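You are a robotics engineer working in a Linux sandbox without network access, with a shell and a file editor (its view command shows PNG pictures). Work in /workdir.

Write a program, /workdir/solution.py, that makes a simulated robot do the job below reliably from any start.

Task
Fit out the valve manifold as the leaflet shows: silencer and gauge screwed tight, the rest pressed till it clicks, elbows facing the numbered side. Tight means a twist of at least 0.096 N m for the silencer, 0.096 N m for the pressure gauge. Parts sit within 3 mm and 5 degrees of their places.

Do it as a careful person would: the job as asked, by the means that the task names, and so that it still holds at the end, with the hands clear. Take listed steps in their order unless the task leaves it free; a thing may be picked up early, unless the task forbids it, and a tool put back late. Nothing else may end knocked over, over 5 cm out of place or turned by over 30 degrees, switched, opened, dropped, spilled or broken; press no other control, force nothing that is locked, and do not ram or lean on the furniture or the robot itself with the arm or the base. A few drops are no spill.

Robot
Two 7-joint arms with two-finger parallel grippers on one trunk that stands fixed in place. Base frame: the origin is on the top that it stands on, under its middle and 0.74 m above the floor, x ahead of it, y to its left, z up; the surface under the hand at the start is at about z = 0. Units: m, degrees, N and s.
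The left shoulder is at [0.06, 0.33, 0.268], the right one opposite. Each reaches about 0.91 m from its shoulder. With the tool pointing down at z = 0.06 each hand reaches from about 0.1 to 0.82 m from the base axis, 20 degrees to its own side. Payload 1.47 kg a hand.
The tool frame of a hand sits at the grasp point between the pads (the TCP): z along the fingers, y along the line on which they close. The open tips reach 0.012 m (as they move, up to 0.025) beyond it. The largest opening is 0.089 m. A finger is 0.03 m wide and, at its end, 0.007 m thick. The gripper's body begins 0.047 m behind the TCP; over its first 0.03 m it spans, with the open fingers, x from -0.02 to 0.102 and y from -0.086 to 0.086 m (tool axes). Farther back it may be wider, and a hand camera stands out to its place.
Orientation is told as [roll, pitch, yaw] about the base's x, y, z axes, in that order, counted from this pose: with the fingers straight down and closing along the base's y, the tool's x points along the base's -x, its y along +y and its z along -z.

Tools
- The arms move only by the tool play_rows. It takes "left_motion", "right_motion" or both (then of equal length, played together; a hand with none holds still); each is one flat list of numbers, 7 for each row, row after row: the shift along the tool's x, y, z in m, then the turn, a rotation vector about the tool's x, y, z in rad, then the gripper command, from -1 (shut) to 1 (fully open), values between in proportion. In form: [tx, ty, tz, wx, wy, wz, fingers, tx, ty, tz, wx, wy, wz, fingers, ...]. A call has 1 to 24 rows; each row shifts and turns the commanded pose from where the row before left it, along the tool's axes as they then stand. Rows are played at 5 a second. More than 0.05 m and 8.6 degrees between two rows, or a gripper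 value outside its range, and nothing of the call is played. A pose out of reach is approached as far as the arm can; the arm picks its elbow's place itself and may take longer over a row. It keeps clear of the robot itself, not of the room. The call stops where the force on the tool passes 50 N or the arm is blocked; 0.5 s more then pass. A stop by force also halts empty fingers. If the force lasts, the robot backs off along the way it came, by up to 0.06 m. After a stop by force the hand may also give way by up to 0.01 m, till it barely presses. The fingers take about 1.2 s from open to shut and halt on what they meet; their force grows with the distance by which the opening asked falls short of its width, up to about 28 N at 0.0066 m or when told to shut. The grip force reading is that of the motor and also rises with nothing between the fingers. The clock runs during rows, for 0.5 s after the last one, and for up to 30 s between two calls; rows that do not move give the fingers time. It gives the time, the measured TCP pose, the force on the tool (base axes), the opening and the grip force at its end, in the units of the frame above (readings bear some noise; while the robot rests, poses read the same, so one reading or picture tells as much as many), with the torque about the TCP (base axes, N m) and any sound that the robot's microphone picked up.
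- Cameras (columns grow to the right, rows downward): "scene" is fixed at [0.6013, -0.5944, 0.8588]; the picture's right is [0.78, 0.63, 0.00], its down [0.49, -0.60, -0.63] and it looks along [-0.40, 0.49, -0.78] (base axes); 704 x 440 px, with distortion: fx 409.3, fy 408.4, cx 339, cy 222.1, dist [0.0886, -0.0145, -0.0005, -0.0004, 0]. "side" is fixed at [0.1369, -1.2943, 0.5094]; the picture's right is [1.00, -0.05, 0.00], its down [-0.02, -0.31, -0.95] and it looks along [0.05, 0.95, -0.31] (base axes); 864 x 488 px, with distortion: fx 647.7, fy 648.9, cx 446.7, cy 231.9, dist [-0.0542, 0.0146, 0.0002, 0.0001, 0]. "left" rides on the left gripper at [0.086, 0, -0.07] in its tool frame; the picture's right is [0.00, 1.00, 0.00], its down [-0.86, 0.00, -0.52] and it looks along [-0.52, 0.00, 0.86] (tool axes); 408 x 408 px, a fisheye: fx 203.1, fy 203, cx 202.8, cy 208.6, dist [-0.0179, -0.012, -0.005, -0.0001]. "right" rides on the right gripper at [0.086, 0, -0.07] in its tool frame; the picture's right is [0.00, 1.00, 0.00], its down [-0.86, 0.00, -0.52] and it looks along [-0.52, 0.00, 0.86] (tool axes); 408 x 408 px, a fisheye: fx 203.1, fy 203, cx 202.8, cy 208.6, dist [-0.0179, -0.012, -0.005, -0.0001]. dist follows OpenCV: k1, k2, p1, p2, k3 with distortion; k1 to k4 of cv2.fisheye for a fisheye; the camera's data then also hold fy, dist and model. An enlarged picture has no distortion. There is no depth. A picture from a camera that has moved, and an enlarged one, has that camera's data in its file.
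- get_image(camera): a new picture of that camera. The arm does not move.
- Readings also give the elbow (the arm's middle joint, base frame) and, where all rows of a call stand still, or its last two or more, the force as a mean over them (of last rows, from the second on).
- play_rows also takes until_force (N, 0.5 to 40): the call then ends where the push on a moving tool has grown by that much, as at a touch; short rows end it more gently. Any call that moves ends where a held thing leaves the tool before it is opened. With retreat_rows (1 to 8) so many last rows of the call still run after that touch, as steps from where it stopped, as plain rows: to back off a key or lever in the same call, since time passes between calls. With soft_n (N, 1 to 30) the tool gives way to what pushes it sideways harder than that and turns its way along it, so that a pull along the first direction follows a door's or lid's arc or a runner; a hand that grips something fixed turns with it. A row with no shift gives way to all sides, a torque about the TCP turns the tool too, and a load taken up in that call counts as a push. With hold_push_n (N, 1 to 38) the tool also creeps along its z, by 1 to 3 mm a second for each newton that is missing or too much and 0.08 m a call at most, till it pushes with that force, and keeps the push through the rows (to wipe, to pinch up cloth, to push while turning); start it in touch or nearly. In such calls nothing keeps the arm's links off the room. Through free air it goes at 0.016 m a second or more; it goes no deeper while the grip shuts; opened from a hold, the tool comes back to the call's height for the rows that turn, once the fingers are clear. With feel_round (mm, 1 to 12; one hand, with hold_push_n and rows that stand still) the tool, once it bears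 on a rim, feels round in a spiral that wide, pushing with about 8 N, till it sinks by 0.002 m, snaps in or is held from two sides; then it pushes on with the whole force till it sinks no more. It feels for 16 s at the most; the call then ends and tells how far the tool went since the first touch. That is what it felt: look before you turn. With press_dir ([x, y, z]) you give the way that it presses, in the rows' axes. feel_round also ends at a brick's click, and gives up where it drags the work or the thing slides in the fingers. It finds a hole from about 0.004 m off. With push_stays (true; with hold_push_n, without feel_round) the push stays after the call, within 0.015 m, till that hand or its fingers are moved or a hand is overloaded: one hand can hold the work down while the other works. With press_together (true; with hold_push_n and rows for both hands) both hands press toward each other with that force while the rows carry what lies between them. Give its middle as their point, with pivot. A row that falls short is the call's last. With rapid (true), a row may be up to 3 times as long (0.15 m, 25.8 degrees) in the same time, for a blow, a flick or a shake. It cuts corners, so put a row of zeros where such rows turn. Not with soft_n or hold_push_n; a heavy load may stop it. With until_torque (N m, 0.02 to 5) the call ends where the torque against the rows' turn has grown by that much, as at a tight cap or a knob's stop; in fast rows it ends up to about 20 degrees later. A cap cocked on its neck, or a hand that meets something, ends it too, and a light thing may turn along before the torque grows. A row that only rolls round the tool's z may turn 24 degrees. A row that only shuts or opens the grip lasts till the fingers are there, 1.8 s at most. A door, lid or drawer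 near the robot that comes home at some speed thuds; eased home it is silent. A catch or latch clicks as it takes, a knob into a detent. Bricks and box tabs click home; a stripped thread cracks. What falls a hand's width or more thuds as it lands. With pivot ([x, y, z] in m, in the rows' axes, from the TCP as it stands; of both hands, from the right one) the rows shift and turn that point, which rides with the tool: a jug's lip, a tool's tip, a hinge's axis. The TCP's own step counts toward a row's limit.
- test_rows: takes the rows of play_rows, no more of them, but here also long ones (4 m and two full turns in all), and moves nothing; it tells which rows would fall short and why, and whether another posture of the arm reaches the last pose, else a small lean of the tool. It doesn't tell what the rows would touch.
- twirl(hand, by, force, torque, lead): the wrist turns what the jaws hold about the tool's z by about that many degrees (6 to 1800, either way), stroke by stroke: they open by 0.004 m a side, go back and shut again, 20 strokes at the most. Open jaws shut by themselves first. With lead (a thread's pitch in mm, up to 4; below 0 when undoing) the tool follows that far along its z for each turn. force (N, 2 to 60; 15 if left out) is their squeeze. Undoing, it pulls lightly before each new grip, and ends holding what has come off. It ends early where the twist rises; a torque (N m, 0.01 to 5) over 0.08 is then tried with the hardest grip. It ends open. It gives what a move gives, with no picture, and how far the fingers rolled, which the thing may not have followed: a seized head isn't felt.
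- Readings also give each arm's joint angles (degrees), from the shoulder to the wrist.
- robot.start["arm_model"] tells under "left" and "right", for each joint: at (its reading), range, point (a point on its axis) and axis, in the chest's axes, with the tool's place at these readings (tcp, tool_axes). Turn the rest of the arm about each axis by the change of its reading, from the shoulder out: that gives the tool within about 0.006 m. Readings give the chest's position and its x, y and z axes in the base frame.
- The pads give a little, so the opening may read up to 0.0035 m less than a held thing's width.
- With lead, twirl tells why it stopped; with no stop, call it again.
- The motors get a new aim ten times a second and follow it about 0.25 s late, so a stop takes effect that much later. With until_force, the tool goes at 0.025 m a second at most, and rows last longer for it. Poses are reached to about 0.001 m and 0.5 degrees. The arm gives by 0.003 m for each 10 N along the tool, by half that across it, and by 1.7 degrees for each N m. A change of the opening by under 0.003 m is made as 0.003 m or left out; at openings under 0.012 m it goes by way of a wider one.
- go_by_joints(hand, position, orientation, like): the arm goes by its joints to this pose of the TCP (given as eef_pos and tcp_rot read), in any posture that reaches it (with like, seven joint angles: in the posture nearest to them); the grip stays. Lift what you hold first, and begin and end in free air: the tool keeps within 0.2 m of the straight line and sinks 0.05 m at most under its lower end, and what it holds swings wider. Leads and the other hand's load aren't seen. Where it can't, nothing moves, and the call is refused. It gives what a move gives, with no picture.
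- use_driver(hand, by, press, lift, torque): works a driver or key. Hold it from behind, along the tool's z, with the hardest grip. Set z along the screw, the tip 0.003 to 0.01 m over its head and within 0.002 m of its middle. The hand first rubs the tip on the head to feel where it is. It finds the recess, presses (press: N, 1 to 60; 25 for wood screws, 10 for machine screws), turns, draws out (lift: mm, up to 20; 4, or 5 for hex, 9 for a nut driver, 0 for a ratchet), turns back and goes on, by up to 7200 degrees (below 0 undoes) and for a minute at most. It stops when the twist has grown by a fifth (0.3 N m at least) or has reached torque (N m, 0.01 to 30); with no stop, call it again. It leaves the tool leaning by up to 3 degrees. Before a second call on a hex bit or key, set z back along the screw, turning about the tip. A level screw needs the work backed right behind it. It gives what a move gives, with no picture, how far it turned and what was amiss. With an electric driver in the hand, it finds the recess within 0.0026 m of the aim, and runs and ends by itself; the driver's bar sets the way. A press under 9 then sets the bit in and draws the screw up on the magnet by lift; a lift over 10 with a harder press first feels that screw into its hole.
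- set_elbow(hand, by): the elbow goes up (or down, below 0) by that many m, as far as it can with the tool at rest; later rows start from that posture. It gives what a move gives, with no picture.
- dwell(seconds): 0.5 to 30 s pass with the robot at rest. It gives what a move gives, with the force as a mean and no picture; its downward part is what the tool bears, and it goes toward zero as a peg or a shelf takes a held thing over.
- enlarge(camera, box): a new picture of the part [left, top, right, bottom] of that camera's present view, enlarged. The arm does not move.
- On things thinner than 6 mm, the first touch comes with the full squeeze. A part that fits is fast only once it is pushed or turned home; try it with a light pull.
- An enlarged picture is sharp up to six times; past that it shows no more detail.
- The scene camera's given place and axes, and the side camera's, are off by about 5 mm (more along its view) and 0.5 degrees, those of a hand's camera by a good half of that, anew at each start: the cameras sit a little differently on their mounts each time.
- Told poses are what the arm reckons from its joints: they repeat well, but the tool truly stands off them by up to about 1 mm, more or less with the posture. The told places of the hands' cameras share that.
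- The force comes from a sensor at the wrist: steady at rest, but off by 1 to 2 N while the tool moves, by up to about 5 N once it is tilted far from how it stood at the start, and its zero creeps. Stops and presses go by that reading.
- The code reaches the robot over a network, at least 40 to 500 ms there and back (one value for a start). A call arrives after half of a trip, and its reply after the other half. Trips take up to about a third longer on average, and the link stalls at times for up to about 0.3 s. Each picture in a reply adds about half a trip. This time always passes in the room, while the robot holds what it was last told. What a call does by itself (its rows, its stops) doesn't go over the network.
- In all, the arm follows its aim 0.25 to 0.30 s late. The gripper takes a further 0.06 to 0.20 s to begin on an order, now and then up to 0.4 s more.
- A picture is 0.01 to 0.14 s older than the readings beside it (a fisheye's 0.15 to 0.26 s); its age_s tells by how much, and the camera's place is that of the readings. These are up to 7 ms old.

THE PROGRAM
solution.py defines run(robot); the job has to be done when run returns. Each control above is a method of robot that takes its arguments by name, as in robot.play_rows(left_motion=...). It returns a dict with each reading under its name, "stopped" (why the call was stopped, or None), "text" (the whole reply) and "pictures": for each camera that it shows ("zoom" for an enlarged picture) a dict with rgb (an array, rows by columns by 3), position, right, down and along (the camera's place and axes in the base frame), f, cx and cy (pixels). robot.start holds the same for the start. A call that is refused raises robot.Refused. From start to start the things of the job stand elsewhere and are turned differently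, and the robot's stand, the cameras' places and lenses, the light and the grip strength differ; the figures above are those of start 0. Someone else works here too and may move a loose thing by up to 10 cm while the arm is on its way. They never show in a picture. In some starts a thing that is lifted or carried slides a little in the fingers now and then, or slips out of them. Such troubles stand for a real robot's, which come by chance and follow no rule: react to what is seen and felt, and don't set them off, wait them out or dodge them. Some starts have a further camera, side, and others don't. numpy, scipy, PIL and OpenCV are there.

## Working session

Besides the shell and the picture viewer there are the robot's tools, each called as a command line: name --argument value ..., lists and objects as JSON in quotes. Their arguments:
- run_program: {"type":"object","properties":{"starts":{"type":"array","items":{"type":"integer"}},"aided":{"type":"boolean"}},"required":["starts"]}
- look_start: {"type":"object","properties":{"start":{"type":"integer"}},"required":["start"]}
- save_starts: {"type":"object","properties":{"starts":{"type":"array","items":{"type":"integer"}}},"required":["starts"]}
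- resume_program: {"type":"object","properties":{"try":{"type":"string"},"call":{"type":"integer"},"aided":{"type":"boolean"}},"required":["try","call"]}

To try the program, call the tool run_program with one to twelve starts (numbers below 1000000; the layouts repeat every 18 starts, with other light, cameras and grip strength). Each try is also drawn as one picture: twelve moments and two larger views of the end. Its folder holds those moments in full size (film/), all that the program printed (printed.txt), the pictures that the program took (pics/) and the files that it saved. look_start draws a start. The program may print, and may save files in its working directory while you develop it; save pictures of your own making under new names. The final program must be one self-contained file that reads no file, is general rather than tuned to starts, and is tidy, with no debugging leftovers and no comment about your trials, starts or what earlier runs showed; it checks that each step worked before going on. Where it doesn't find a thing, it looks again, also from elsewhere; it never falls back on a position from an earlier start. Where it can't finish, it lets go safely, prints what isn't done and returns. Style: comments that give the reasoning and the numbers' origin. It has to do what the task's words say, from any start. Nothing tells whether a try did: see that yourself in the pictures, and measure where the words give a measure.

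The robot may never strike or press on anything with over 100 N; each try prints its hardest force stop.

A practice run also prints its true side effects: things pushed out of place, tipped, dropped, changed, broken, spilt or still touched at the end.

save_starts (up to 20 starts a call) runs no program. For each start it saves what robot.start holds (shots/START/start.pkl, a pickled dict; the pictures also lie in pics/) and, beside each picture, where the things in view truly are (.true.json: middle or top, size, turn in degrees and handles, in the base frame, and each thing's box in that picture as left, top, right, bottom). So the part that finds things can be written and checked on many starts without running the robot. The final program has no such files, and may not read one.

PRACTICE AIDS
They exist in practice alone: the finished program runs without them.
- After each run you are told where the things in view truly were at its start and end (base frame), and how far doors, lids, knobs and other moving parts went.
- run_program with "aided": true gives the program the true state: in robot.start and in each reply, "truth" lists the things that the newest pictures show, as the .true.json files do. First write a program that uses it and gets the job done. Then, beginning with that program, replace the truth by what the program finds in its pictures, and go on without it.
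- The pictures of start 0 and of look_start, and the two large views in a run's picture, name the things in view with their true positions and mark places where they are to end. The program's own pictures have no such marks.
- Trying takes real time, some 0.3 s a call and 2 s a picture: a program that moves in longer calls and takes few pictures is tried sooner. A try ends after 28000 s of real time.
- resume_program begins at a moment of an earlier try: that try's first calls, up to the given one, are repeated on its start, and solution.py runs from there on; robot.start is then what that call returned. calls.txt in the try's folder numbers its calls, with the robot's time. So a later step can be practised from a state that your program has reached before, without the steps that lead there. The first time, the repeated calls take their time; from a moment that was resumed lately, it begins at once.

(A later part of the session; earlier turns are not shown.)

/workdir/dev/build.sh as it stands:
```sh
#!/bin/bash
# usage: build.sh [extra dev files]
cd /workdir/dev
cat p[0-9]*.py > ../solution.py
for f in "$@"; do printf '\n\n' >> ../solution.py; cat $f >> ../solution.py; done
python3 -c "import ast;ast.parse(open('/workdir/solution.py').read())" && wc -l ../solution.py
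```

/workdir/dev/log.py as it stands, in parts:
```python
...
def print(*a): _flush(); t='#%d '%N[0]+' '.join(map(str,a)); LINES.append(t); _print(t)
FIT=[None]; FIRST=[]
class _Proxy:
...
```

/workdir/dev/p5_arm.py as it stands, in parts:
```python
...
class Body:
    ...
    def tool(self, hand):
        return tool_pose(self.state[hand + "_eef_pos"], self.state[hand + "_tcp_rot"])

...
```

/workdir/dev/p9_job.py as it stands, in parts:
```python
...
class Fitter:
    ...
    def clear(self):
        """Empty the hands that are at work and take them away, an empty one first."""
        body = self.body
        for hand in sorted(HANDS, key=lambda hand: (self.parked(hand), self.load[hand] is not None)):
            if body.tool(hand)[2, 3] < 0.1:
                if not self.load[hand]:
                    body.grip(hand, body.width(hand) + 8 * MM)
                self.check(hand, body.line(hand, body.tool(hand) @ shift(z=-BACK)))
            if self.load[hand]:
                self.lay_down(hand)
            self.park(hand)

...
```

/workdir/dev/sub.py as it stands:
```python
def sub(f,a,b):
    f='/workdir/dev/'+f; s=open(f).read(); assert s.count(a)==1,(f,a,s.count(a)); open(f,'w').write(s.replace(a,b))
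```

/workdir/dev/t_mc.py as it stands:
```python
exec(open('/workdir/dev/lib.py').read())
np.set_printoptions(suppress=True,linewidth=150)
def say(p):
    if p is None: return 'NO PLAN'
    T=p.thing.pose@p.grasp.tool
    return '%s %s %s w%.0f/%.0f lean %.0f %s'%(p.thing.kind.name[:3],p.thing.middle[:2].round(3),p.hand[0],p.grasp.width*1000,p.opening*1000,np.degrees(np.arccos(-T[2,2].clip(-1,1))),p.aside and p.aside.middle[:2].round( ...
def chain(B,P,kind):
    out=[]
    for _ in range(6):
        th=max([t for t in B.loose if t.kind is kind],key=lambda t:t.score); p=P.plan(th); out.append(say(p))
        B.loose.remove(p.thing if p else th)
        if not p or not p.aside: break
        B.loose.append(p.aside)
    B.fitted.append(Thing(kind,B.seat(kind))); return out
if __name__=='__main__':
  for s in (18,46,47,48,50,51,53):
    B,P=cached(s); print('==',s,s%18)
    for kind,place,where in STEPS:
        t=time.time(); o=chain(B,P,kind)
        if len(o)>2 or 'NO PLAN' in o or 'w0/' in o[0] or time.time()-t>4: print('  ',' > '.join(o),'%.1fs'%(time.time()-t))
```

```bash
cd /workdir/dev; cat p2_view.py p7_find.py
```

```text
# ---------------------------------------------------------------- pictures

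MAT, DARK, LIGHT, RED, GREEN, BLUE, BRASS, STEEL = range(8)


def ramp(v, low, high):
    return np.clip((v - low) / (high - low), 0, 1)


def hue(rgb):
    logs = np.log(rgb + 6)
    return logs[..., [0, 2]] - logs[..., 1:2]


def mat_among(colours, guess):
    """The mat's colour among these, from a guess at it; the guess itself where little of it shows."""
    for _ in range(3):
        near = (np.linalg.norm(hue(colours) - hue(guess), axis=1) < 0.1) \
            & (np.abs(np.log((colours[:, 1] + 6) / guess[1])) < 0.5)
        if near.mean() > 0.08:
            guess = np.median(colours[near], 0)
    return guess


class View:
    """A hand camera's picture, with the tool's pose at that moment."""

    def __init__(self, picture, tool, eye):
        self.data, self.tool, self.eye = picture, tool, eye
        self.rgb = picture["rgb"].astype(np.float32)
        self.smooth = cv2.GaussianBlur(self.rgb, (0, 0), 0.7)

    def mat(self):
        """The mat's colour in this picture, which serves as its white balance."""
        return mat_among(self.smooth[::4, ::4].reshape(-1, 3), self.eye.mat)

    @property
    def camera(self):
        return self.tool @ self.eye.mount

    def pixels(self, points, T=None):
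        """Pixels of points; T takes them into the camera's frame (default: from the base's)."""
        return pixels(self.data, apply(inv(self.camera) if T is None else T, points))

    def inside(self, uv, margin=3):
        h, w = self.rgb.shape[:2]
        ok = (uv[..., 0] > margin) & (uv[..., 0] < w - 1 - margin) \
            & (uv[..., 1] > margin) & (uv[..., 1] < h - 1 - margin)
        if self.data.get("model") == "fisheye":  # the picture is a disc as wide as the frame
            ok &= np.hypot(uv[..., 0] - self.data["cx"], uv[..., 1] - self.data["cy"]) < w / 2 - margin
        return ok

    def sample(self, uv, image=None):
        uv = uv.astype(np.float32)
        return cv2.remap(self.smooth if image is None else image, uv[..., 0], uv[..., 1],
                         cv2.INTER_LINEAR, borderMode=cv2.BORDER_REPLICATE)

    def classes(self, rgb):
        """Each pixel's membership of MAT ... STEEL.

        With u = log(red / green) and v = log(blue / green), taken against the mat, grey lies at
        (0.24, 0.12), red at (1.4, 0), blue at (-0.15, 0.7), green at (-0.85, -0.45) and brass at
        (0.5, -0.35), in light and shade alike. The ramps stand about half way between these.
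        Steel is any grey. It may mirror the mat, and so may black, which glare makes as bright as that.
        """
        logs = np.log(rgb / self.mat + 0.08)
        u, v = logs[..., 0] - logs[..., 1], logs[..., 2] - logs[..., 1]
        red = ramp(u + 0.5 * v, 0.55, 0.85)
        blue = ramp(v - 0.5 * u, 0.2, 0.4)
        green = ramp(-u - v, 0.2, 0.4) * ramp(-np.maximum(u, v), 0.04, 0.12)
        brass = ramp(0.5 * u - v, 0.12, 0.3) * ramp(u, 0.1, 0.25) * (1 - red)
        plain = np.clip(1 - red - blue - green - brass, 0, 1)
        level = logs.mean(-1)
        grey = np.maximum(ramp(u + 0.5 * v, 0.07, 0.18), np.maximum(ramp(-level, 1.0, 1.3), ramp(level, 0.55, 0.75)))
        dark = np.maximum(grey * (1 - ramp(level, 0.0, 0.4)), 0.7 * ramp(-level, 0.4, 0.9))
        return np.stack([plain * (1 - grey), plain * dark, plain * grey * ramp(level, -0.35, 0.05),
                         red, green, blue, brass, plain * (0.55 + 0.45 * grey)], -1).astype(np.float32)


def pixels(lens, points):
    """Pixels of points given in the camera's frame: OpenCV's fisheye model, or a pinhole."""
    x, y, z = np.moveaxis(points, -1, 0)
    if lens.get("model") == "fisheye":
        r = np.hypot(x, y) + 1e-12
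        t = np.arctan2(r, z)
        bent = np.minimum(t, 1.3)  # the polynomial holds only within the lens's field
        scale = t * np.polyval(list(lens["dist"][::-1]) + [1], bent * bent) / r
    else:
        scale = 1 / np.maximum(z, 1e-4)
    return np.stack([lens["f"] * x * scale + lens["cx"],
                     lens.get("fy", lens["f"]) * y * scale + lens["cy"]], -1)


def rims(view, solids, T, screens=(), spacing=4):
    """Points on the visible outlines of the solids (T: their frame into the camera's).

    Returns the points, the outward normals in the picture and the colours inside.
    Screens are (solids, pose in the camera's frame) of other things that may hide them.
    """
    origin = inv(T)[:3, 3]
    out = []
    for solid in solids:
        seen = apply(T, solid.points)
        if seen[:, 2].min() < 0.02:
            continue
        corners = solid.points[cv2.convexHull((seen[:, :2] / seen[:, 2:]).astype(np.float32) * 1000,
                                              returnPoints=False).ravel()]
        corners = np.vstack([corners, corners[:1]])
        along = np.r_[0, np.cumsum(np.linalg.norm(np.diff(view.pixels(corners, T), axis=0), axis=1))]
        s = np.arange(spacing / 2, along[-1], max(spacing, along[-1] / 250))
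        points, ahead, behind = (np.stack([np.interp((s + d) % along[-1], along, c) for c in corners.T], 1)
                                 for d in (0, 2.5, -2.5))
        uv = view.pixels(points, T)
        chord = view.pixels(ahead, T) - view.pixels(behind, T)
        length = np.linalg.norm(chord, axis=1)
        keep = (length > 4.6) & view.inside(uv, 6)  # a short chord means a corner
        normals = np.stack([chord[:, 1], -chord[:, 0]], 1) / np.maximum(length, 1e-9)[:, None]
        # A point is of no use where another piece hides it or goes on in the same colour.
        beyond = points + 0.04 * (points - solid.middle)
        for other in solids:
            if other is not solid and not other.mark:
                enter, leave = other.crossing(origin, beyond - origin)
                same = other.colour == solid.colour and not solid.mark
                keep &= ~((enter < leave) & (same | (enter < 0.99)))
        for others, S in screens:
            there = inv(S)
            rays = apply(there @ T, beyond) - there[:3, 3]
            for other in others:
                enter, leave = other.crossing(there[:3, 3], rays)
                keep &= ~((enter < leave) & (leave > 0) & ((enter < 0.99) | (other.colour == solid.colour)))
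        out.append((points[keep], normals[keep], np.full(keep.sum(), solid.colour)))
    if not out:
        return np.zeros((0, 3)), np.zeros((0, 2)), np.zeros(0, int)
    return [np.concatenate(part) for part in zip(*out)]


def edges(view, uv, normals, colours, reach):
    """Along each normal, the offset (px) of the best edge within reach, and its strength."""
    span = int(math.ceil(reach)) + 4
    steps = np.arange(-span, span + 1)
    profile = view.sample(uv[:, None] + steps[None, :, None] * normals[:, None])
    inner, outer = profile[:, :-4], profile[:, 4:]
    # A change of hue counts for more than one of brightness, which a shadow also makes.
    ratio = np.log(outer + 12) - np.log(inner + 12)
    bright = ratio.mean(2, keepdims=True)
    contrast = np.sqrt(bright[..., 0] ** 2 + 9 * ((ratio - bright) ** 2).sum(2))
    likeness = np.take_along_axis(view.classes(profile), colours[:, None, None], 2)[..., 0]
    contrast *= 0.15 + np.maximum(likeness[:, :-4] - likeness[:, 4:], 0)
    offsets = steps[2:-2]
    best = (contrast * np.exp(-0.5 * (offsets / (0.8 * reach)) ** 2))[:, 2:-2].argmax(1) + 2
    # The edge lies at the centroid of the steepest change between the colours on its two sides.
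    rows = np.arange(len(uv))
    way = outer[rows, best] - inner[rows, best]
    slope = np.einsum("ijk,ik->ij", profile[:, 2:] - profile[:, :-2], way)
    around = best[:, None] + 1 + np.arange(-3, 4)
    slope = np.take_along_axis(slope, around, 1)
    weight = np.maximum(slope - 0.4 * slope.max(1, keepdims=True), 0) + 1e-9
    return (weight * steps[1:-1][around]).sum(1) / weight.sum(1), contrast[rows, best]


def fit(sights, sigma, reaches):
    """Least-squares fit of outlines to the pictures' edges.

    sights: (view, solids, place, screens), where place(x) is the solids' pose in that camera's
    frame for the unknowns x. These start at 0 and have the prior spread sigma.
    Returns x and the share of the outlines that ends on an edge.
    """
    sigma = np.array(sigma, float)
    x, share = np.zeros(len(sigma)), 0.0
    for reach in reaches:
        gaps, slopes, trust = [], [], []
        for view, solids, place, screens in sights:
            points, normals, colours = rims(view, solids, place(x), screens)
            if len(points) < 5:
                continue
            uv = view.pixels(points, place(x))
            offset, strength = edges(view, uv, normals, colours, reach)
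            slopes.append(np.stack([((view.pixels(points, place(x + d)) - uv) * normals).sum(1) * 1000
                                    for d in np.diag(sigma / 1000)], 1))
            gaps.append(offset)
            trust.append(np.clip(strength / 0.15 - 0.3, 0, 1))
        if not gaps:
            return x, 0.0
        gaps, J, trust = np.concatenate(gaps), np.concatenate(slopes), np.concatenate(trust)
        step = np.zeros(len(x))
        for scale in (reach / 2, reach / 3, reach / 4, reach / 4):
            # Cauchy weights; neighbouring points err alike, so each counts as good to 2 px.
            w = trust / (1 + ((gaps - J @ step) / scale) ** 2) / 4
            step = np.linalg.solve(J.T @ (w[:, None] * J) + np.eye(len(x)), J.T @ (w * gaps) - x / sigma)
        x = x + step * sigma
        share = float(np.mean(trust * (np.abs(gaps - J @ step) < 1.5)))
    return x, share


# ---------------------------------------------------------------- finding things

def refit(solids, T, about, views, sigma, reaches, screens=()):
    """The pose near T that fits the pictures best, and the share of the outlines found.

    sigma: how far it may be off along and round the axes of the frame `about` (mm, degrees).
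    """
    def place(x):
        return about @ twist(x) @ inv(about) @ T

    x, share = fit([(view, solids, lambda x, C=inv(view.camera): C @ place(x),
                     [(others, inv(view.camera) @ S) for others, S in screens]) for view in views],
                   np.r_[np.array(sigma[:3]) * MM, np.radians(sigma[3:])], reaches)
    return place(x), share


def refit_swung(solids, T, pinch, axis, view, sigma, screens):
    """Refit a held part; where that goes badly, also as if it had swung between the pads."""
    best = (T, 0.0)
    for swing in (0, 8, -8, 16, -16, 25, -25):
        if best[1] < 0.6:
            start = pinch @ turn(axis, swing) @ inv(pinch) @ T
            found, share = refit(solids, start, pinch, [view], sigma, (16, 10, 6, 3, 2), screens)
            best = max(best, (found, share - 0.1 * bool(swing)), key=lambda result: result[1])
    return best


def find_manifold(charts):
    """The manifold's pose from its light top with five dark gaskets, or None."""
    found = []
    for chart in charts:
        contrast = halved(chart.seen * (chart.classes[..., LIGHT] - chart.classes[..., DARK]))
        contrast = cv2.copyMakeBorder(contrast, *[60] * 4, cv2.BORDER_CONSTANT)
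        for yaw in range(-20, 21, 4):
            T = shift(*chart.lens[:2], MANIFOLD_TOP) @ turn(Z, yaw)
            middle = chart.pixels(T[:3, 3])
            drawn = chart.paint(np.zeros((280, 440), np.uint8), MANIFOLD[1:], T, middle - (140, 220))[::2, ::2]
            pattern = (drawn == LIGHT) - 4.0 * (drawn == DARK) - 0.5 * (drawn == MAT)
            match = cv2.matchTemplate(contrast, pattern.astype(np.float32), cv2.TM_CCORR)
            at = 2 * (np.array(np.unravel_index(match.argmax(), match.shape)) + (70, 110) - 60)
            found.append((match.max(), pose(T[:3, :3], chart.ground(at, MANIFOLD_TOP))))
    T = max(found, key=lambda f: f[0])[1]
    T, share = refit(MANIFOLD[1:], T, T, [chart.view for chart in charts],
                     (10, 10, 0.5, 0.1, 0.1, 3), (8, 5, 3, 2))
    return T if share > 0.5 else None


def lay_out(bench, charts):
    """Enter the manifold, the extent of the mat and the large things on it: leaflet, bin and carton.

    Each of those is taken to rise from its near edge as the leaflet does, at 60 degrees and to 0.27 m.
    """
    bench.fixed.add(*bench.standing()[0])
    mat = np.max([reframe(chart.seen * chart.classes[..., MAT], chart.corner, Heights.CORNER, Heights.SHAPE)
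                  for chart in charts], 0)
    mat = opened(mat > 0.5, 25)  # the leaflet's green print is narrower
    _, labels, stats, _ = cv2.connectedComponentsWithStats(mat.astype(np.uint8))
    table = np.zeros(Heights.SHAPE, np.uint8)
    outline = cv2.findNonZero((labels == 1 + stats[1:, 4].argmax()).astype(np.uint8))
    cv2.fillConvexPoly(table, cv2.convexHull(outline), 1)
    large = opened(~mat & ~grown(bench.fixed.z > 0, 25), 90)  # wider than a few parts side by side
    large[:bench.fixed.cells(bench.place((100, 0, 0))[:3, 3])[0]] = False
    large = grown(large, 20) & ~mat & (table > 0)  # the disc had rounded the corners
    rise = np.minimum(0.015 + 1.73 * MM * np.cumsum(large, 0), 0.27)
    bench.fixed.z = np.maximum(bench.fixed.z, (np.cumsum(large, 0) > 0) * rise).astype(np.float32)
    bench.top = (table > 0) & ~grown(np.cumsum(large, 0) > 0, 4)


def best_match(chart, gain, window, kind, at):
    """The pose of that kind of part that accounts for most of a window of the chart."""
    colours = sorted({solid.colour for solid in kind.solids})
    gain = halved(gain[window][..., colours])
    best = (0, None)
    for rank, down in enumerate(kind.rests):
        for yaw in [0] if kind.round and abs(down[2]) == 1 else range(0, 360, 12):
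            T = kind.resting(down, yaw, at)
            outline = chart.pixels(apply(T, kind.points))
            corner = np.floor(outline.min(0))
            drawn = chart.paint(np.zeros(np.ceil(outline.max(0) - corner).astype(int) + 2, np.uint8),
                                kind.solids, T, corner)
            pattern = halved(drawn[..., None] == colours)
            if np.any(np.greater(pattern.shape, gain.shape)):
                continue
            match = 4 * cv2.matchTemplate(gain, pattern, cv2.TM_CCORR)
            total = match.max() * (1 - 0.02 * rank)  # where two fit alike, the usual rest wins
            if total > best[0]:
                found = 2 * np.array(np.unravel_index(match.argmax(), match.shape)) + [w.start for w in window]
                level = apply(T, kind.middle)[2]
                by = chart.ground(found, level) - chart.ground(corner, level)
                best = (total, Thing(kind, moved(T, by), down, match.max() / np.count_nonzero(drawn)))
    return best


def find_parts(chart, bench):
    """Enter the loose parts that a chart shows, but for those already well known.

    Wherever it differs from the bare bench, the part is put that explains most of the
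    difference, and so on until nothing is left. Then each outline is fitted to the picture.
    """
    expected = np.zeros(chart.seen.shape, np.uint8)
    for solids, T in bench.standing():
        chart.paint(expected, solids, T)
    known = chart.paint(np.zeros_like(expected), bench.robot + [Heights.BRACKET], np.eye(4))
    for thing in bench.loose:
        if thing.score > 0.5:
            chart.paint(known, thing.kind.solids, thing.pose)
    usable = chart.seen & (reframe(bench.top, Heights.CORNER, chart.corner, chart.seen.shape) > 0) \
        & ~grown(known > 0, 5) \
        & ~opened((chart.classes[..., MAT] < 0.5) & ~grown(expected > 0, 4) & chart.seen, 80)  # an arm in view
    explained = np.take_along_axis(chart.classes, expected[..., None], -1)
    # Blur eats into a part's edges, so a pixel that fails to match counts less than one that does.
    gain = (chart.classes - explained) * usable[..., None]
    gain[gain < 0] *= 0.6
    left = opened(usable & (explained[..., 0] < 0.5), 5)
    while True:
        count, labels, stats, middles = cv2.connectedComponentsWithStats(left.astype(np.uint8))
        label = 1 + stats[1:, 4].argmax() if count > 1 else 0
        if not label or stats[label, 4] < 120:
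            return
        blob = labels == label
        j, i, wide, high = stats[label, :4]
        window = np.s_[max(i - 35, 0):i + high + 35, max(j - 35, 0):j + wide + 35]
        at = chart.ground(middles[label, ::-1], 0.01) * (1, 1, 0)
        for level in (0.022, MANIFOLD_TOP):  # a part that fell may lie on the holder or the manifold
            above = chart.ground(middles[label, ::-1], level + 0.007)
            if abs(bench.fixed.at(above) - level) < 0.009:
                at = above * (1, 1, 0) + level * Z
        area = chart.classes[blob].sum(0)
        total, thing = max([best_match(chart, gain, window, kind, at) for kind in bench.missing()
                            if area[kind.colours].sum() > kind.least] + [(0, None)], key=lambda match: match[0])
        if total < 80:
            left &= ~blob
            continue
        taken = grown(chart.paint(np.zeros_like(expected), thing.kind.solids, thing.pose) > 0, 2)
        left &= ~(taken if (taken & blob).any() else blob)
        gain[taken] = np.minimum(gain[taken], 0)
        if thing.score > 0.35:
            scale = chart.view.data["f"] * MM / np.linalg.norm(thing.middle - chart.lens)  # pixels per mm
            thing.pose, share = refit(thing.kind.solids, thing.pose, shift(*thing.middle), [chart.view],
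                                      (4, 4, 0.3, 1, 1, 10), np.maximum(scale * np.array([4, 2, 1, 0.5]), 2),
                                      bench.standing()[:1])
            thing.score *= share
            bench.enter(thing)
```

```bash
cd /workdir/dev; cat sub.py; python3 - <<'E'
from sub import sub
sub('p9_job.py',"if body.tool(hand)[2, 3] < 0.1:","if body.tool(hand)[2, 3] < 0.18:  # it may be round a part, on the bench or in the other hand")
sub('log.py',"FIRST=[]","FIRST=[10,11]")
E
./build.sh log.py; ls ../runs | tail -5
```

```text
def sub(f,a,b):
    f='/workdir/dev/'+f; s=open(f).read(); assert s.count(a)==1,(f,a,s.count(a)); open(f,'w').write(s.replace(a,b))
1694 ../solution.py
023_start47
024_start83
024_start86
024_start87
024_start89
```

run_program --starts '[87,89,48,86]' --aided true

```text
start 87: the program ran to its end; ended at 261 s after 98 calls; force stops 0; side effects: none; picture: runs/025_start87/film.png
truly, at the start (base frame, m): solenoid valve middle [0.358, 0.247, 0.01], turned 33.0 degrees; solenoid valve middle [0.396, -0.139, 0.01], turned -18.0 degrees; solenoid valve middle [0.283, 0.128, 0.01], turned -68.0 degrees; blanking plate middle [0.24, 0.015, 0.009], turned 89.0 degrees; solenoid valve middle [0.495, 0.053, 0.01], turned -67.0 degrees; elbow fitting middle [0.306, -0.726, 0.007], turned 67.0 degrees; elbow fitting middle [0.339, -0.295, 0.007], turned 159.0 degrees; elbow fitting middle [0.054, -0.507, 0.007], turned -175.0 degrees; elbow fitting middle [0.191, -0.42, 0.014], turned 166.0 degrees; port stopper middle [0.146, -0.593, 0.007], turned -109.0 degrees; pressure gauge middle [0.368, -0.471, 0.016], turned 178.0 degrees; silencer middle [0.374, -0.408, 0.008], turned -165.0 degrees;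 leaflet middle [0.607, -0.313, 0.133], turned -98.0 degrees
truly, at the end (base frame, m): solenoid valve middle [0.358, 0.247, 0.01], turned 33.0 degrees; solenoid valve middle [0.396, -0.139, 0.01], turned -18.0 degrees; solenoid valve middle [0.283, 0.128, 0.01], turned -68.0 degrees; blanking plate middle [0.24, 0.015, 0.009], turned 89.0 degrees; solenoid valve middle [0.495, 0.053, 0.01], turned -67.0 degrees; elbow fitting middle [0.306, -0.726, 0.007], turned 67.0 degrees; elbow fitting middle [0.339, -0.295, 0.007], turned 159.0 degrees; elbow fitting middle [0.054, -0.507, 0.007], turned -175.0 degrees; elbow fitting middle [0.191, -0.42, 0.014], turned 166.0 degrees; port stopper middle [0.146, -0.593, 0.007], turned -109.0 degrees; pressure gauge middle [0.368, -0.471, 0.016], turned 178.0 degrees; silencer middle [0.25, -0.368, 0.05], turned 180.0 degrees; undrilled tube middle [0.34, 0.8, 0.03], turned -90.0 degrees; undrilled tube middle [0.4, 0.8, 0.03], turned -90.0 degrees; supply carton middle [0.675, -0.73, 0.05], turned -94.0 degrees; supply carton middle [0.675, 0.64, 0.05], turned -94.0 degrees
#95 silencer in the right-hand hole: the silencer is in its place but does not get tight
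#98 Not done: silencer in the right-hand hole, gauge in the left-hand hole, blue valve at station 1, red valve at station 2, blue valve at station 3, green valve at station 5, blanking plate at station 4, elbow in port 1, elbow in port 2, elbow in port 3, elbow in port 5, stopper in port 4
#98 cpu 32

start 89: the program ran to its end; ended at 525 s after 148 calls; force stops 0; side effects: none; picture: runs/025_start89/film.png
truly, at the start (base frame, m): solenoid valve middle [0.138, 0.723, 0.01], turned 141.0 degrees; solenoid valve middle [0.121, 0.452, 0.01], turned 30.0 degrees; solenoid valve middle [0.336, 0.563, 0.01], turned -119.0 degrees; blanking plate middle [0.23, 0.575, 0.009], turned -155.0 degrees; solenoid valve middle [0.317, 0.439, 0.01], turned 7.0 degrees; elbow fitting middle [0.061, -0.1, 0.007], turned 46.0 degrees; elbow fitting middle [0.067, -0.192, 0.007], turned -176.0 degrees; elbow fitting middle [0.155, 0.155, 0.007], turned -154.0 degrees; elbow fitting middle [0.357, 0.196, 0.007], turned 104.0 degrees; port stopper middle [0.092, 0.026, 0.007], turned 129.0 degrees; pressure gauge middle [0.262, -0.036, 0.016], turned 0.0 degrees; silencer middle [0.343, 0.112, 0.008], turned 40.0 degrees; leaflet middle [0.597, 0.176, 0.133], turned -107.0 degrees
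truly, at the end (base frame, m): solenoid valve middle [0.138, 0.723, 0.01], turned 141.0 degrees; solenoid valve middle [0.121, 0.452, 0.01], turned 30.0 degrees; solenoid valve middle [0.336, 0.563, 0.01], turned -119.0 degrees; blanking plate middle [0.23, 0.575, 0.009], turned -155.0 degrees; solenoid valve middle [0.317, 0.439, 0.01], turned 7.0 degrees; elbow fitting middle [0.061, -0.1, 0.007], turned 46.0 degrees; elbow fitting middle [0.067, -0.192, 0.007], turned -176.0 degrees; elbow fitting middle [0.357, 0.196, 0.007], turned 104.0 degrees; port stopper middle [0.092, 0.026, 0.007], turned 129.0 degrees; pressure gauge middle [0.25, 0.328, 0.044], turned 8.0 degrees; silencer middle [0.25, 0.032, 0.046], turned -177.0 degrees; arbor flange middle [0.32, -0.935, 0.006], turned -90.0 degrees; arbor middle [0.32, -1.04, 0.099], turned -78.0 degrees; arbor flange middle [0.21, -1.04, 0.006], turned -90.0 degrees; bench bin middle [0.675, -0.69, 0.03], turned -87.0 degrees; bench bin middle [0.675, 0.69, 0.03], turned -87.0 degrees
#142 blue valve at station 1: enough
#148 Not done: blue valve at station 1, red valve at station 2, blue valve at station 3, green valve at station 5, blanking plate at station 4, elbow in port 1, elbow in port 2, elbow in port 3, elbow in port 5, stopper in port 4
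#148 cpu 40

start 48: the program ran to its end; ended at 374 s after 109 calls; force stops 0; side effects: none; picture: runs/025_start48/film.png
truly, at the start (base frame, m): solenoid valve middle [0.406, 0.44, 0.01], turned 108.0 degrees; solenoid valve middle [0.113, 0.433, 0.01], turned -154.0 degrees; solenoid valve middle [0.383, 0.126, 0.01], turned -132.0 degrees; blanking plate middle [0.304, 0.437, 0.009], turned 41.0 degrees; solenoid valve middle [0.356, 0.61, 0.01], turned -43.0 degrees; elbow fitting middle [0.087, -0.192, 0.007], turned 48.0 degrees; elbow fitting middle [0.114, -0.058, 0.007], turned -36.0 degrees; elbow fitting middle [0.169, -0.344, 0.007], turned -130.0 degrees; elbow fitting middle [0.134, 0.036, 0.007], turned 68.0 degrees; port stopper middle [0.435, -0.28, 0.007], turned -85.0 degrees; pressure gauge middle [0.388, 0.031, 0.02], turned 154.0 degrees; silencer middle [0.4, -0.076, 0.008], turned -88.0 degrees; leaflet middle [0.567, 0.041, 0.133], turned -91.0 degrees
truly, at the end (base frame, m): solenoid valve middle [0.406, 0.44, 0.01], turned 108.0 degrees; solenoid valve middle [0.113, 0.433, 0.01], turned -154.0 degrees; solenoid valve middle [0.383, 0.126, 0.01], turned -132.0 degrees; blanking plate middle [0.304, 0.437, 0.009], turned 41.0 degrees; solenoid valve middle [0.356, 0.61, 0.01], turned -43.0 degrees; elbow fitting middle [0.087, -0.192, 0.007], turned 48.0 degrees; elbow fitting middle [0.114, -0.058, 0.007], turned -36.0 degrees; elbow fitting middle [0.169, -0.344, 0.007], turned -130.0 degrees; elbow fitting middle [0.134, 0.036, 0.007], turned 68.0 degrees; port stopper middle [0.435, -0.28, 0.007], turned -85.0 degrees; pressure gauge middle [0.25, 0.328, 0.044], turned 162.0 degrees; silencer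 middle [0.25, 0.032, 0.046], turned -178.0 degrees; arbor flange middle [0.32, -0.935, 0.006], turned -90.0 degrees; arbor middle [0.32, -1.04, 0.099], turned -78.0 degrees; arbor flange middle [0.21, -1.04, 0.006], turned -90.0 degrees; bench bin middle [0.675, -0.69, 0.03], turned -87.0 degrees
#105 blue valve at station 1: enough
#109 Not done: blue valve at station 1, red valve at station 2, blue valve at station 3, green valve at station 5, blanking plate at station 4, elbow in port 1, elbow in port 2, elbow in port 3, elbow in port 5, stopper in port 4
#109 cpu 30

start 86: the program ran to its end; ended at 1438 s after 511 calls; force stops 0; side effects: none; picture: runs/025_start86/film.png
truly, at the start (base frame, m): solenoid valve middle [0.289, 0.442, 0.01], turned -103.0 degrees; solenoid valve middle [0.356, 0.13, 0.01], turned -56.0 degrees; solenoid valve middle [0.407, 0.525, 0.01], turned -120.0 degrees; blanking plate middle [0.193, 0.317, 0.009], turned -2.0 degrees; solenoid valve middle [0.117, 0.553, 0.01], turned -162.0 degrees; elbow fitting middle [0.159, 0.057, 0.007], turned 103.0 degrees; elbow fitting middle [0.253, -0.126, 0.009], turned -106.0 degrees; elbow fitting middle [0.156, -0.289, 0.007], turned 9.0 degrees; elbow fitting middle [0.465, -0.064, 0.007], turned 176.0 degrees; port stopper middle [0.309, -0.426, 0.007], turned -105.0 degrees; pressure gauge middle [0.33, 0.02, 0.02], turned -73.0 degrees; silencer middle [0.36, -0.243, 0.008], turned -111.0 degrees; leaflet middle [0.565, 0.216, 0.133], turned -80.0 degrees
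truly, at the end (base frame, m): solenoid valve middle [0.289, 0.442, 0.01], turned -103.0 degrees; solenoid valve middle [0.356, 0.13, 0.01], turned -56.0 degrees; solenoid valve middle [0.407, 0.525, 0.01], turned -120.0 degrees; blanking plate middle [0.193, 0.317, 0.009], turned -2.0 degrees; solenoid valve middle [0.117, 0.553, 0.01], turned -162.0 degrees; elbow fitting middle [0.159, 0.057, 0.007], turned 103.0 degrees; elbow fitting middle [0.156, -0.289, 0.007], turned 9.0 degrees; elbow fitting middle [0.465, -0.064, 0.007], turned 176.0 degrees; port stopper middle [0.309, -0.426, 0.007], turned -105.0 degrees; pressure gauge middle [0.33, 0.02, 0.02], turned -73.0 degrees; silencer middle [0.25, -0.068, 0.046], turned -174.0 degrees; arbor flange middle [0.32, -1.035, 0.006], turned -90.0 degrees; bench bin middle [0.675, -0.79, 0.03], turned -87.0 degrees
#67 gauge in the left-hand hole: the gauge is not where it was
#95 gauge in the left-hand hole: the gauge is not where it was
#128 gauge in the left-hand hole: the gauge is not where it was
#161 gauge in the left-hand hole: the gauge is not where it was
#188 gauge in the left-hand hole: the gauge is not where it was
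#216 gauge in the left-hand hole: the gauge is not where it was
#243 gauge in the left-hand hole: the gauge is not where it was
#278 gauge in the left-hand hole: the gauge is not where it was
#306 gauge in the left-hand hole: the gauge is not where it was
#333 gauge in the left-hand hole: the gauge is not where it was
#361 gauge in the left-hand hole: the gauge is not where it was
#388 gauge in the left-hand hole: the gauge is not where it was
#418 gauge in the left-hand hole: the gauge is not where it was
#452 gauge in the left-hand hole: the gauge is not where it was
#480 gauge in the left-hand hole: the gauge is not where it was
#507 gauge in the left-hand hole: the gauge is not where it was
#511 Not done: gauge in the left-hand hole, blue valve at station 1, red valve at station 2, blue valve at station 3, green valve at station 5, blanking plate at station 4, elbow in port 1, elbow in port 2, elbow in port 3, elbow in port 5, stopper in port 4
#511 cpu 348
```

```bash
cd /workdir; for s in 87 89 48; do echo == $s; cat runs/025_start$s/trace.txt | cut -c1-1500; done; echo == 86; head -c 2500 runs/025_start86/trace.txt; cat dev/tx.py; cat dev/t_re.py
```

```text
== 87
#26 SURVEY blu0.7 red0.8 gre0.8 blu0.7 bla0.5 gau0.7 sil0.9 elb0.5 elb0.4 elb0.6 sto0.8 elb0.5 #29 look r sil 373.8,-408.8,9.7 0.57 w19.6/16.8 ASIDE #45 look l sil 419.9,-281.1,9.7 0.67 w19.6/18.5 pass 0.90 -0.6,1.7,-0.2 2d held 0.89 -0.1,-0.3,-0.1 1d #72 seat 0.7,-0.0 [#75 row 1 (row 1: the arm would meet the robot's body; short by 0.0 m and 0.0 degrees)] 8:8.0 [#76 row 1, 2, 3, 4, 5, 6, 7, 8, 9, 10, 11, 12 (row 1: the arm would meet the robot's body; sho] 10F:5.6 [#78 ] [#79 the arm has no room for the strokes 3.0] [#80 ] [#81 the arm has no room for the strokes 3.0] [#82 ] [#83 the wrist has no room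 to roll 0.0] [#84 ] [#85 the wrist has no room to roll 0.0] [#86 ] [#87 the wrist has no room to roll 0.0] [#88 ] [#89 the wrist has no room to roll 0.0] [#90 ] [#91 the wrist has no room to roll 0.0] [#92 ] [#93 the wrist has no room to roll 0.0]
#95 silencer in the right-hand hole: the silencer is in its place but does not get tight
#98 Not done: silencer in the right-hand hole, gauge in the left-hand hole, blue valve at station 1, red valve at station 2, blue valve at station 3, green valve at station 5, blanking plate at station 4, elbow in port 1, elbow in port 2, elbow in port 3, elbow in port 5, stopper in port 4
#98 cpu 32
== 89
#27 SURVEY gau0.7 sil0.7 elb0.5 sto0.7 elb0.5 blu0.7 red0.5 gre0.6 elb0.6 blu0.7 bla0.6 elb0.3 #29 look r sil 343.1,112.2,9.7 0.68 w19.6/16.8 ASIDE #47 look l sil 379.5,100.3,9.7 0.64 w19.6/18.5 pass 0.86 -0.3,1.3,0.0 2d held 0.82 -1.0,-0.3,-0.1 1d #74 seat 0.4,-0.4 8:4.6 [#81 980.0] [#82 the twist at the wrist rose to the torque asked for 86.0] ok r t=290
#86 look r gau 261.9,-36.6,16.3 0.30 w39.6/39.6 ASIDE #102 look l gau 379.5,62.9,19.8 0.39 w39.6/40.0 pass 0.80 0.0,-0.7,0.3 0d held 0.75 -0.7,-0.2,-0.4 1d #131 seat -0.4,-0.5 8:4.2 [#139 970.0] [#140 the twist at the wrist rose to the torque asked for 84.0] ok r t=509
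#142 blue valve at station 1: enough
#148 Not done: blue valve at station 1, red valve at station 2, blue valve at station 3, green valve at station 5, blanking plate at station 4, elbow in port 1, elbow in port 2, elbow in port 3, elbow in port 5, stopper in port 4
#148 cpu 40
== 48
#30 SURVEY blu0.8 gau0.6 sil0.8 elb0.6 red0.6 blu0.7 gre0.8 bla0.6 elb0.5 elb0.5 sto0.7 elb0.5 #33 look r sil 399.9,-76.3,9.6 0.72 w44.1/43.8 ASIDE #49 look r sil 401.1,-80.1,9.7 0.69 w19.8/18.5 pass 0.90 0.6,1.6,-0.2 2d held 0.94 0.1,-0.2,0.0 0d #72 seat -1.9,-0.7 8:4.6 [#81 the twist at the wrist rose to the torque asked for 1060.0] ok l t=255
#85 look l gau 388.3,31.0,19.7 0.55 w39.9/40.0 held 0.74 -0.4,-0.1,-0.0 0d #94 seat -2.1,0.0 8:4.7 [#102 ] [#103 the twist at the wrist rose to the torque asked for 1059.0] ok l t=365
#105 blue valve at station 1: enough
#109 Not done: blue valve at station 1, red valve at station 2, blue valve at station 3, green valve at station 5, blanking plate at station 4, elbow in port 1, elbow in port 2, elbow in port 3, elbow in port 5, stopper in port 4
#109 cpu 30
== 86
#30 SURVEY red0.8 gau0.6 sil0.9 elb0.6 elb0.6 blu0.7 blu0.7 bla0.6 gre0.7 elb0.6 elb0.6 sto0.8 #32 look r sil 358.9,-243.4,9.7 0.79 w19.7/18.5 pass 0.88 0.7,1.5,0.7 2d held 0.72 0.4,-0.1,-0.2 1d #54 seat -0.2,1.6 8:4.1 [#63 the twist at the wrist rose to the torque asked for 1084.0] ok l t=231
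#67 look l gau None
#67 gauge in the left-hand hole: the gauge is not where it was
#91 SURVEY red0.8 elb0.6 blu0.7 blu0.8 gau0.4 bla0.6 elb0.6 gre0.7 gau0.5 elb0.5 sto0.6 elb0.5 #95 look l gau None
#95 gauge in the left-hand hole: the gauge is not where it was
#124 SURVEY red0.8 bla0.5 gau0.7 elb0.6 gre0.5 blu0.7 blu0.8 elb0.5 elb0.6 elb0.6 sto0.7 #128 look l gau None
#128 gauge in the left-hand hole: the gauge is not where it was
#156 SURVEY red0.8 bla0.5 gau0.6 elb0.7 elb0.6 elb0.5 blu0.7 blu0.7 gre0.7 elb0.5 sto0.8 #161 look l gau None
#161 gauge in the left-hand hole: the gauge is not where it was
#184 SURVEY red0.8 gau0.5 elb0.6 elb0.4 elb0.6 blu0.7 blu0.8 gau0.3 bla0.6 gre0.7 sto0.6 elb0.5 #188 look l gau None
#188 gauge in the left-hand hole: the gauge is not where it was
#212 SURVEY red0.8 gau0.6 bla0.5 elb0.6 elb0.6 elb0.5 blu0.6 blu0.7 gre0.6 elb0.6 sto0.7 #216 look l gau None
#216 gauge in the left-hand hole: the gauge is not where it was
#239 SURVEY red0.8 bla0.6 gau0.6 elb0.6 elb0.6 elb0.6 blu0.7 blu0.7 gre0.7 elb0.6 sto0.7 #243 look l gau None
#243 gauge in the left-hand hole: the gauge is not where it was
#274 SURVEY red0.8 bla0.5 elb0.6 elb0.5 blu0.7 blu0.8 gau0.3 gre0.7 gau0.5 elb0.5 sto0.6 elb0.5 #278 look l gau None
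#278 gauge in the left-hand hole: the gauge is not where it was
#302 SURVEY red0.8 gau0.6 bla0.6 elb0.5 elb0.6 blu0.7 blu0.8 gre0.7 elb0.5 elb0.6 sto0.7 #306 look l gau None
#306 gauge in the left-hand hole: the gauge is not where it was
#329 SURVEY red0.8 bla0.5 gau0.6 elb0.5 elb0.6 elb0.5 blu0.8 blu0.7 gre0.7 elb0.6 sto0.8 #333 look l gau None
#333 gauge in the left-hand hole: the gauge is not where it was
#357 SURVEY red0.7 bla0.6 elb0.5 elb0.6 blu0.7 blu0.8 gau0.3 gre0.7 gau0.5 sto0.7 elb0.5 elb0.5 #361 look l gau None
#361 gauge in the left-hand hole: the gauge is not where it was
#384 SURVEY red0.8 gau0.6 elb0.5 elb0.5 elb0.6 blu0.7 blu0.6 bla0.6 gre0.7 elb0.5 sto0.7 #388 look l gau None
#388 gauge in the left-hand hole: the gauge is not where it was
#414 SURVEY red0.8 bla0.5 gau0.6 elb0.5 blu0.8 blu0.7 elb0.6 gre0.7 elb0.5 elb0.5 sto0.8 #418 look l gau None
#418 gauge in the left-hand hole: the gauge is not where it was
#447 SURVimport pickle,sys,glob
D=pickle.load(open(glob.glob('/workdir/runs/%s*/log.pkl'%sys.argv[1])[-1],'rb'))
for n,t in D['texts']:
    if str(n) in sys.argv[3:]:
        L=[l for l in t.split('\n') if not l.startswith(('t:','chest','stops','left_c','right_c','left_m','right_m','left_to','right_to','left_g','right_g')) and (sys.argv[2]=='b' or not l.startswith({'l':'right','r':'left'}[sys.argv[2]]))]
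        print(n,' | '.join(l.replace('left_','l').replace('right_','r').replace('joint angles','q').replace(', ',',') for l in L))
exec(open('/workdir/dev/t_mc.py').read().split('if __name')[0])
def replan(D,V,n,name):
    v=V[n]; B=bench_of(D,v); ch=Chart(v['view'],WIDEST); B.loose=[t for t in B.loose if not ch.shows(t) and t.kind.name!=name]; find_parts(ch,B)
    P=Planner({h:Arm(D['start'],h) for h in HANDS},B); th=max([t for t in B.loose if t.kind.name==name],key=lambda t:t.score); return B,P,th,P.plan(th)
if __name__=='__main__':
  D,V=logged(sys.argv[1]); ims=[]
  for n in map(int,sys.argv[3:]):
    B,P,th,p=replan(D,V,n,sys.argv[2]); g=p.grasp.tool; print(n,say(p),'tip',(apply(g,(0,0,tips(p.grasp.width)))*1000).round(1),'y',g[:3,1].round(2),'z',g[:3,2].round(2))
    v=V[n]['view']; im=overlay(v,th.kind.solids,inv(v.camera)@th.pose,k=1); T=p.thing.pose@g
    for s in (-1,1):
        q=v.pixels(apply(T,[(x,s*p.grasp.width/2,tips(p.grasp.width)+z) for x,z in ((-.015,-.015),(-.015,0),(.015,0),(.015,-.015))])); cv2.polylines(im,[q.round().astype(np.int32)],False,(255,0,0),1)
    ims.append(im)
  sheet(ims,len(ims),scale=min(1,1200/sum(i.shape[1] for i in ims)))
```

```bash
cd /workdir/dev; python3 tx.py 025_start87 r 75 76 78 79 80 81 82 83 84 85; cat lib.py; sed -n 1,40p t_mc.py
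```

```text
75 reef_pos: [0.2494,-0.3678,0.0762] | rtcp_rot: [-0.4,0.2,180.0] | rq: [-26.5,-50.9,24.1,181.2,25.1,49.9,-27.5] | relbow: [-0.107,-0.223,0.4899] | right hand out of reach,approached as far as the arm can: row 1 (row 1: the arm would meet the robot's body; short by 0.0 m and 0.0 degrees) | right joints allow a turn about the tool's z of: [0.0,-150.0]
76 reef_pos: [0.2491,-0.3678,0.0738] | rtcp_rot: [-0.4,0.1,180.0] | rq: [-28.3,-50.7,27.2,181.2,28.1,49.8,-29.3] | relbow: [-0.102,-0.2149,0.4898] | right hand out of reach,approached as far as the arm can: row 1,2,3,4,5,6,7,8,9,10,11,12 (row 1: the arm would meet the robot's body; short by 0.0 m and 0.0 degrees) | right joints allow a turn about the tool's z of: [0.0,-150.0]
78 reef_pos: [0.2491,-0.3678,0.0737] | rtcp_rot: [-0.4,0.1,180.0] | rq: [-28.3,-50.7,27.2,181.2,28.1,49.8,-29.3] | relbow: [-0.102,-0.2149,0.4898] | right hand out of reach,approached as far as the arm can: row 1
79 reef_pos: [0.2491,-0.3682,0.0734] | rtcp_rot: [-0.4,0.1,180.0] | rq: [-28.4,-50.6,27.2,181.2,28.1,49.6,-29.4] | relbow: [-0.102,-0.2149,0.4898] | fingers rolled: 3.0 | strokes: 3 | stopped: the arm has no room for the strokes
80 reef_pos: [0.2491,-0.3682,0.0734] | rtcp_rot: [-0.4,0.1,180.0] | rq: [-28.4,-50.6,27.2,181.2,28.1,49.6,-29.4] | relbow: [-0.102,-0.2149,0.4898] | right hand out of reach,approached as far as the arm can: row 1
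81 reef_pos: [0.2493,-0.3682,0.0732] | rtcp_rot: [-0.4,0.1,180.0] | rq: [-28.4,-50.6,27.2,181.2,28.1,49.6,-29.4] | relbow: [-0.102,-0.2149,0.4898] | fingers rolled: 3.0 | strokes: 3 | stopped: the arm has no room for the strokes
82 reef_pos: [0.2493,-0.3682,0.0732] | rtcp_rot: [-0.4,0.1,180.0] | rq: [-28.4,-50.6,27.2,181.2,28.1,49.6,-29.4] | relbow: [-0.102,-0.2149,0.4898] | right hand out of reach,approached as far as the arm can: row 1
83 reef_pos: [0.2493,-0.3682,0.0732] | rtcp_rot: [-0.4,0.1,180.0] | rq: [-28.4,-50.6,27.2,181.2,28.1,49.6,-29.4] | relbow: [-0.102,-0.2149,0.4898] | fingers rolled: 0.0 | strokes: 0 | stopped: the wrist has no room to roll
84 reef_pos: [0.2493,-0.3682,0.0732] | rtcp_rot: [-0.4,0.1,180.0] | rq: [-28.4,-50.6,27.2,181.2,28.1,49.6,-29.4] | relbow: [-0.102,-0.2149,0.4898] | right hand out of reach,approached as far as the arm can: row 1
85 reef_pos: [0.2493,-0.3682,0.0732] | rtcp_rot: [-0.4,0.1,180.0] | rq: [-28.4,-50.6,27.2,181.2,28.1,49.6,-29.4] | relbow: [-0.102,-0.2149,0.4898] | fingers rolled: 0.0 | strokes: 0 | stopped: the wrist has no room to roll
import glob,pickle,sys,time,json
src=''.join(open(f).read() for f in sorted(glob.glob('/workdir/dev/p[0-9]*.py')))
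exec(compile(src,'sol','exec'))
def L(f): return pickle.load(open(f,'rb'))
def survey(s,run='*'):
    D=L(glob.glob(f'/workdir/runs/{run}_start{s}/survey.pkl')[-1]); st=D['start']
    eyes={h:Eye(st['pictures'][h],tool_pose(st[h+'_eef_pos'],st[h+'_tcp_rot'])) for h in HANDS}
    V={(v['h'],v['tag']):View(v['pic'],pose(v['pose'][1],v['pose'][0]),eyes[v['h']]) for v in D['views']}
    return D,eyes,V
PAL=np.array([[60,110,80],[0,0,0],[255,255,255],[255,0,0],[0,255,0],[0,0,255],[255,180,0]],np.float32)
def overlay(view,solids,T,screens=(),k=2,im=None,reach=3):
    if im is None: im=cv2.resize(np.clip(255*(view.rgb/255)**0.75,0,255).astype(np.uint8),None,fx=k,fy=k,interpolation=cv2.INTER_CUBIC)
    P,N,C=rims(view,solids,T,screens)
    if len(P):
        uv=view.pixels(P,T); off,st=edges(view,uv,N,C,reach)
        for a,o,s in zip(uv,off,st):
            cv2.circle(im,tuple(((a+0.5)*k-0.5).round().astype(int).tolist()),1,(255,255,0) if abs(o)<1.5 and s>0.1 else (255,0,255),-1)
    return im
def sheet(ims,cols,f='/tmp/a.png',scale=1):
    h=max(i.shape[0] for i in ims); w=max(i.shape[1] for i in ims); n=-(-len(ims)//cols)
    W=np.zeros((h*n,w*cols,3),np.uint8)
    for k,i in enumerate(ims): W[k//cols*h:k//cols*h+i.shape[0],k%cols*w:k%cols*w+i.shape[1]]=i
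    cv2.imwrite(f,cv2.resize(W,None,fx=scale,fy=scale,interpolation=cv2.INTER_AREA)[...,::-1])
KIND={k.name:k for k,_,_ in STEPS}
def logged(run):
    D=L(glob.glob(f'/workdir/runs/{run}*/log.pkl')[-1]); st=D['start']
    eyes={h:Eye(st['pictures'][h],tool_pose(st[h+'_eef_pos'],st[h+'_tcp_rot'])) for h in HANDS} if 'left' in st['pictures'] and 'right' in st['pictures'] else None
    for h,e in eyes.items(): e.mount=D['mounts'][h]; e.mat=D['mats'][h]
    for v in D['views']: v['view']=View(v['pic'],v['tool'],eyes[v['h']])
    return D,{v['n']:v for v in D['views']}
def show(v,k=1): return cv2.resize(np.clip(255*(v.rgb/255)**0.75,0,255).astype(np.uint8),None,fx=k,fy=k,interpolation=cv2.INTER_CUBIC)
def bench_of(D,v):
    B=Bench([Arm(D['start'],h).shoulder for h in HANDS]); B.manifold=v['manifold']
    lay_out(B,[Chart(w['view'],WIDEST) for w in D['views'][:10] if w['who']=='survey' and w['pic'].get('model')=='fisheye'])
    B.fitted=[Thing(KIND[n],T) for n,T in v['fitted']]; B.loose=[Thing(KIND[n],T,d,s) for n,T,d,s in v['loose']]
    return B
def classmap(v):
    c=v.classes(v.smooth)[...,:7]; return (c@PAL/np.maximum(c.sum(-1,keepdims=True),1)).astype(np.uint8)
def cached(s,W={}):
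    if not W: W.update(L('/tmp/worlds.pkl'))
    w=W[s]; arms={h:Arm(w['start'],h) for h in HANDS}; B=Bench([a.shoulder for a in arms.values()])
    B.manifold,B.fixed.z,B.top=w['manifold'],w['fixed'],w['top']; B.loose=[Thing(KIND[n],T,d,s) for n,T,d,s in w['loose']]
    return B,Planner(arms,B)
exec(open('/workdir/dev/lib.py').read())
np.set_printoptions(suppress=True,linewidth=150)
def say(p):
    if p is None: return 'NO PLAN'
    T=p.thing.pose@p.grasp.tool
    return '%s %s %s w%.0f/%.0f lean %.0f %s'%(p.thing.kind.name[:3],p.thing.middle[:2].round(3),p.hand[0],p.grasp.width*1000,p.opening*1000,np.degrees(np.arccos(-T[2,2].clip(-1,1))),p.aside and p.aside.middle[:2].round(2))
def chain(B,P,kind):
    out=[]
    for _ in range(6):
        th=max([t for t in B.loose if t.kind is kind],key=lambda t:t.score); p=P.plan(th); out.append(say(p))
        B.loose.remove(p.thing if p else th)
        if not p or not p.aside: break
        B.loose.append(p.aside)
    B.fitted.append(Thing(kind,B.seat(kind))); return out
if __name__=='__main__':
  for s in (18,46,47,48,50,51,53):
    B,P=cached(s); print('==',s,s%18)
    for kind,place,where in STEPS:
        t=time.time(); o=chain(B,P,kind)
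        if len(o)>2 or 'NO PLAN' in o or 'w0/' in o[0] or time.time()-t>4: print('  ',' > '.join(o),'%.1fs'%(time.time()-t))
```

```bash
cd /workdir; ls runs/025_start86/pics | head -30; sed -n 60,70p runs/025_start86/calls.txt | cut -c1-150
```

```text
000_left.json
000_left.png
000_right.json
000_right.png
000_scene.json
000_scene.png
000_side.json
000_side.png
011_left.json
011_left.png
015_left.json
015_left.png
018_left.json
018_left.png
022_left.json
022_left.png
023_zoom.json
023_zoom.png
031_right.json
031_right.png
033_right.json
033_right.png
036_right.json
036_right.png
038_right.json
038_right.png
039_zoom.json
039_zoom.png
042_zoom.json
042_zoom.png
60 154.9 s play_rows
61 155.9 s play_rows
62 156.9 s play_rows
63 228.4 s twirl
64 230.0 s play_rows
65 231.3 s play_rows
66 237.5 s play_rows
67 237.8 s enlarge
68 239.4 s play_rows
69 240.7 s play_rows
70 245.9 s play_rows
```

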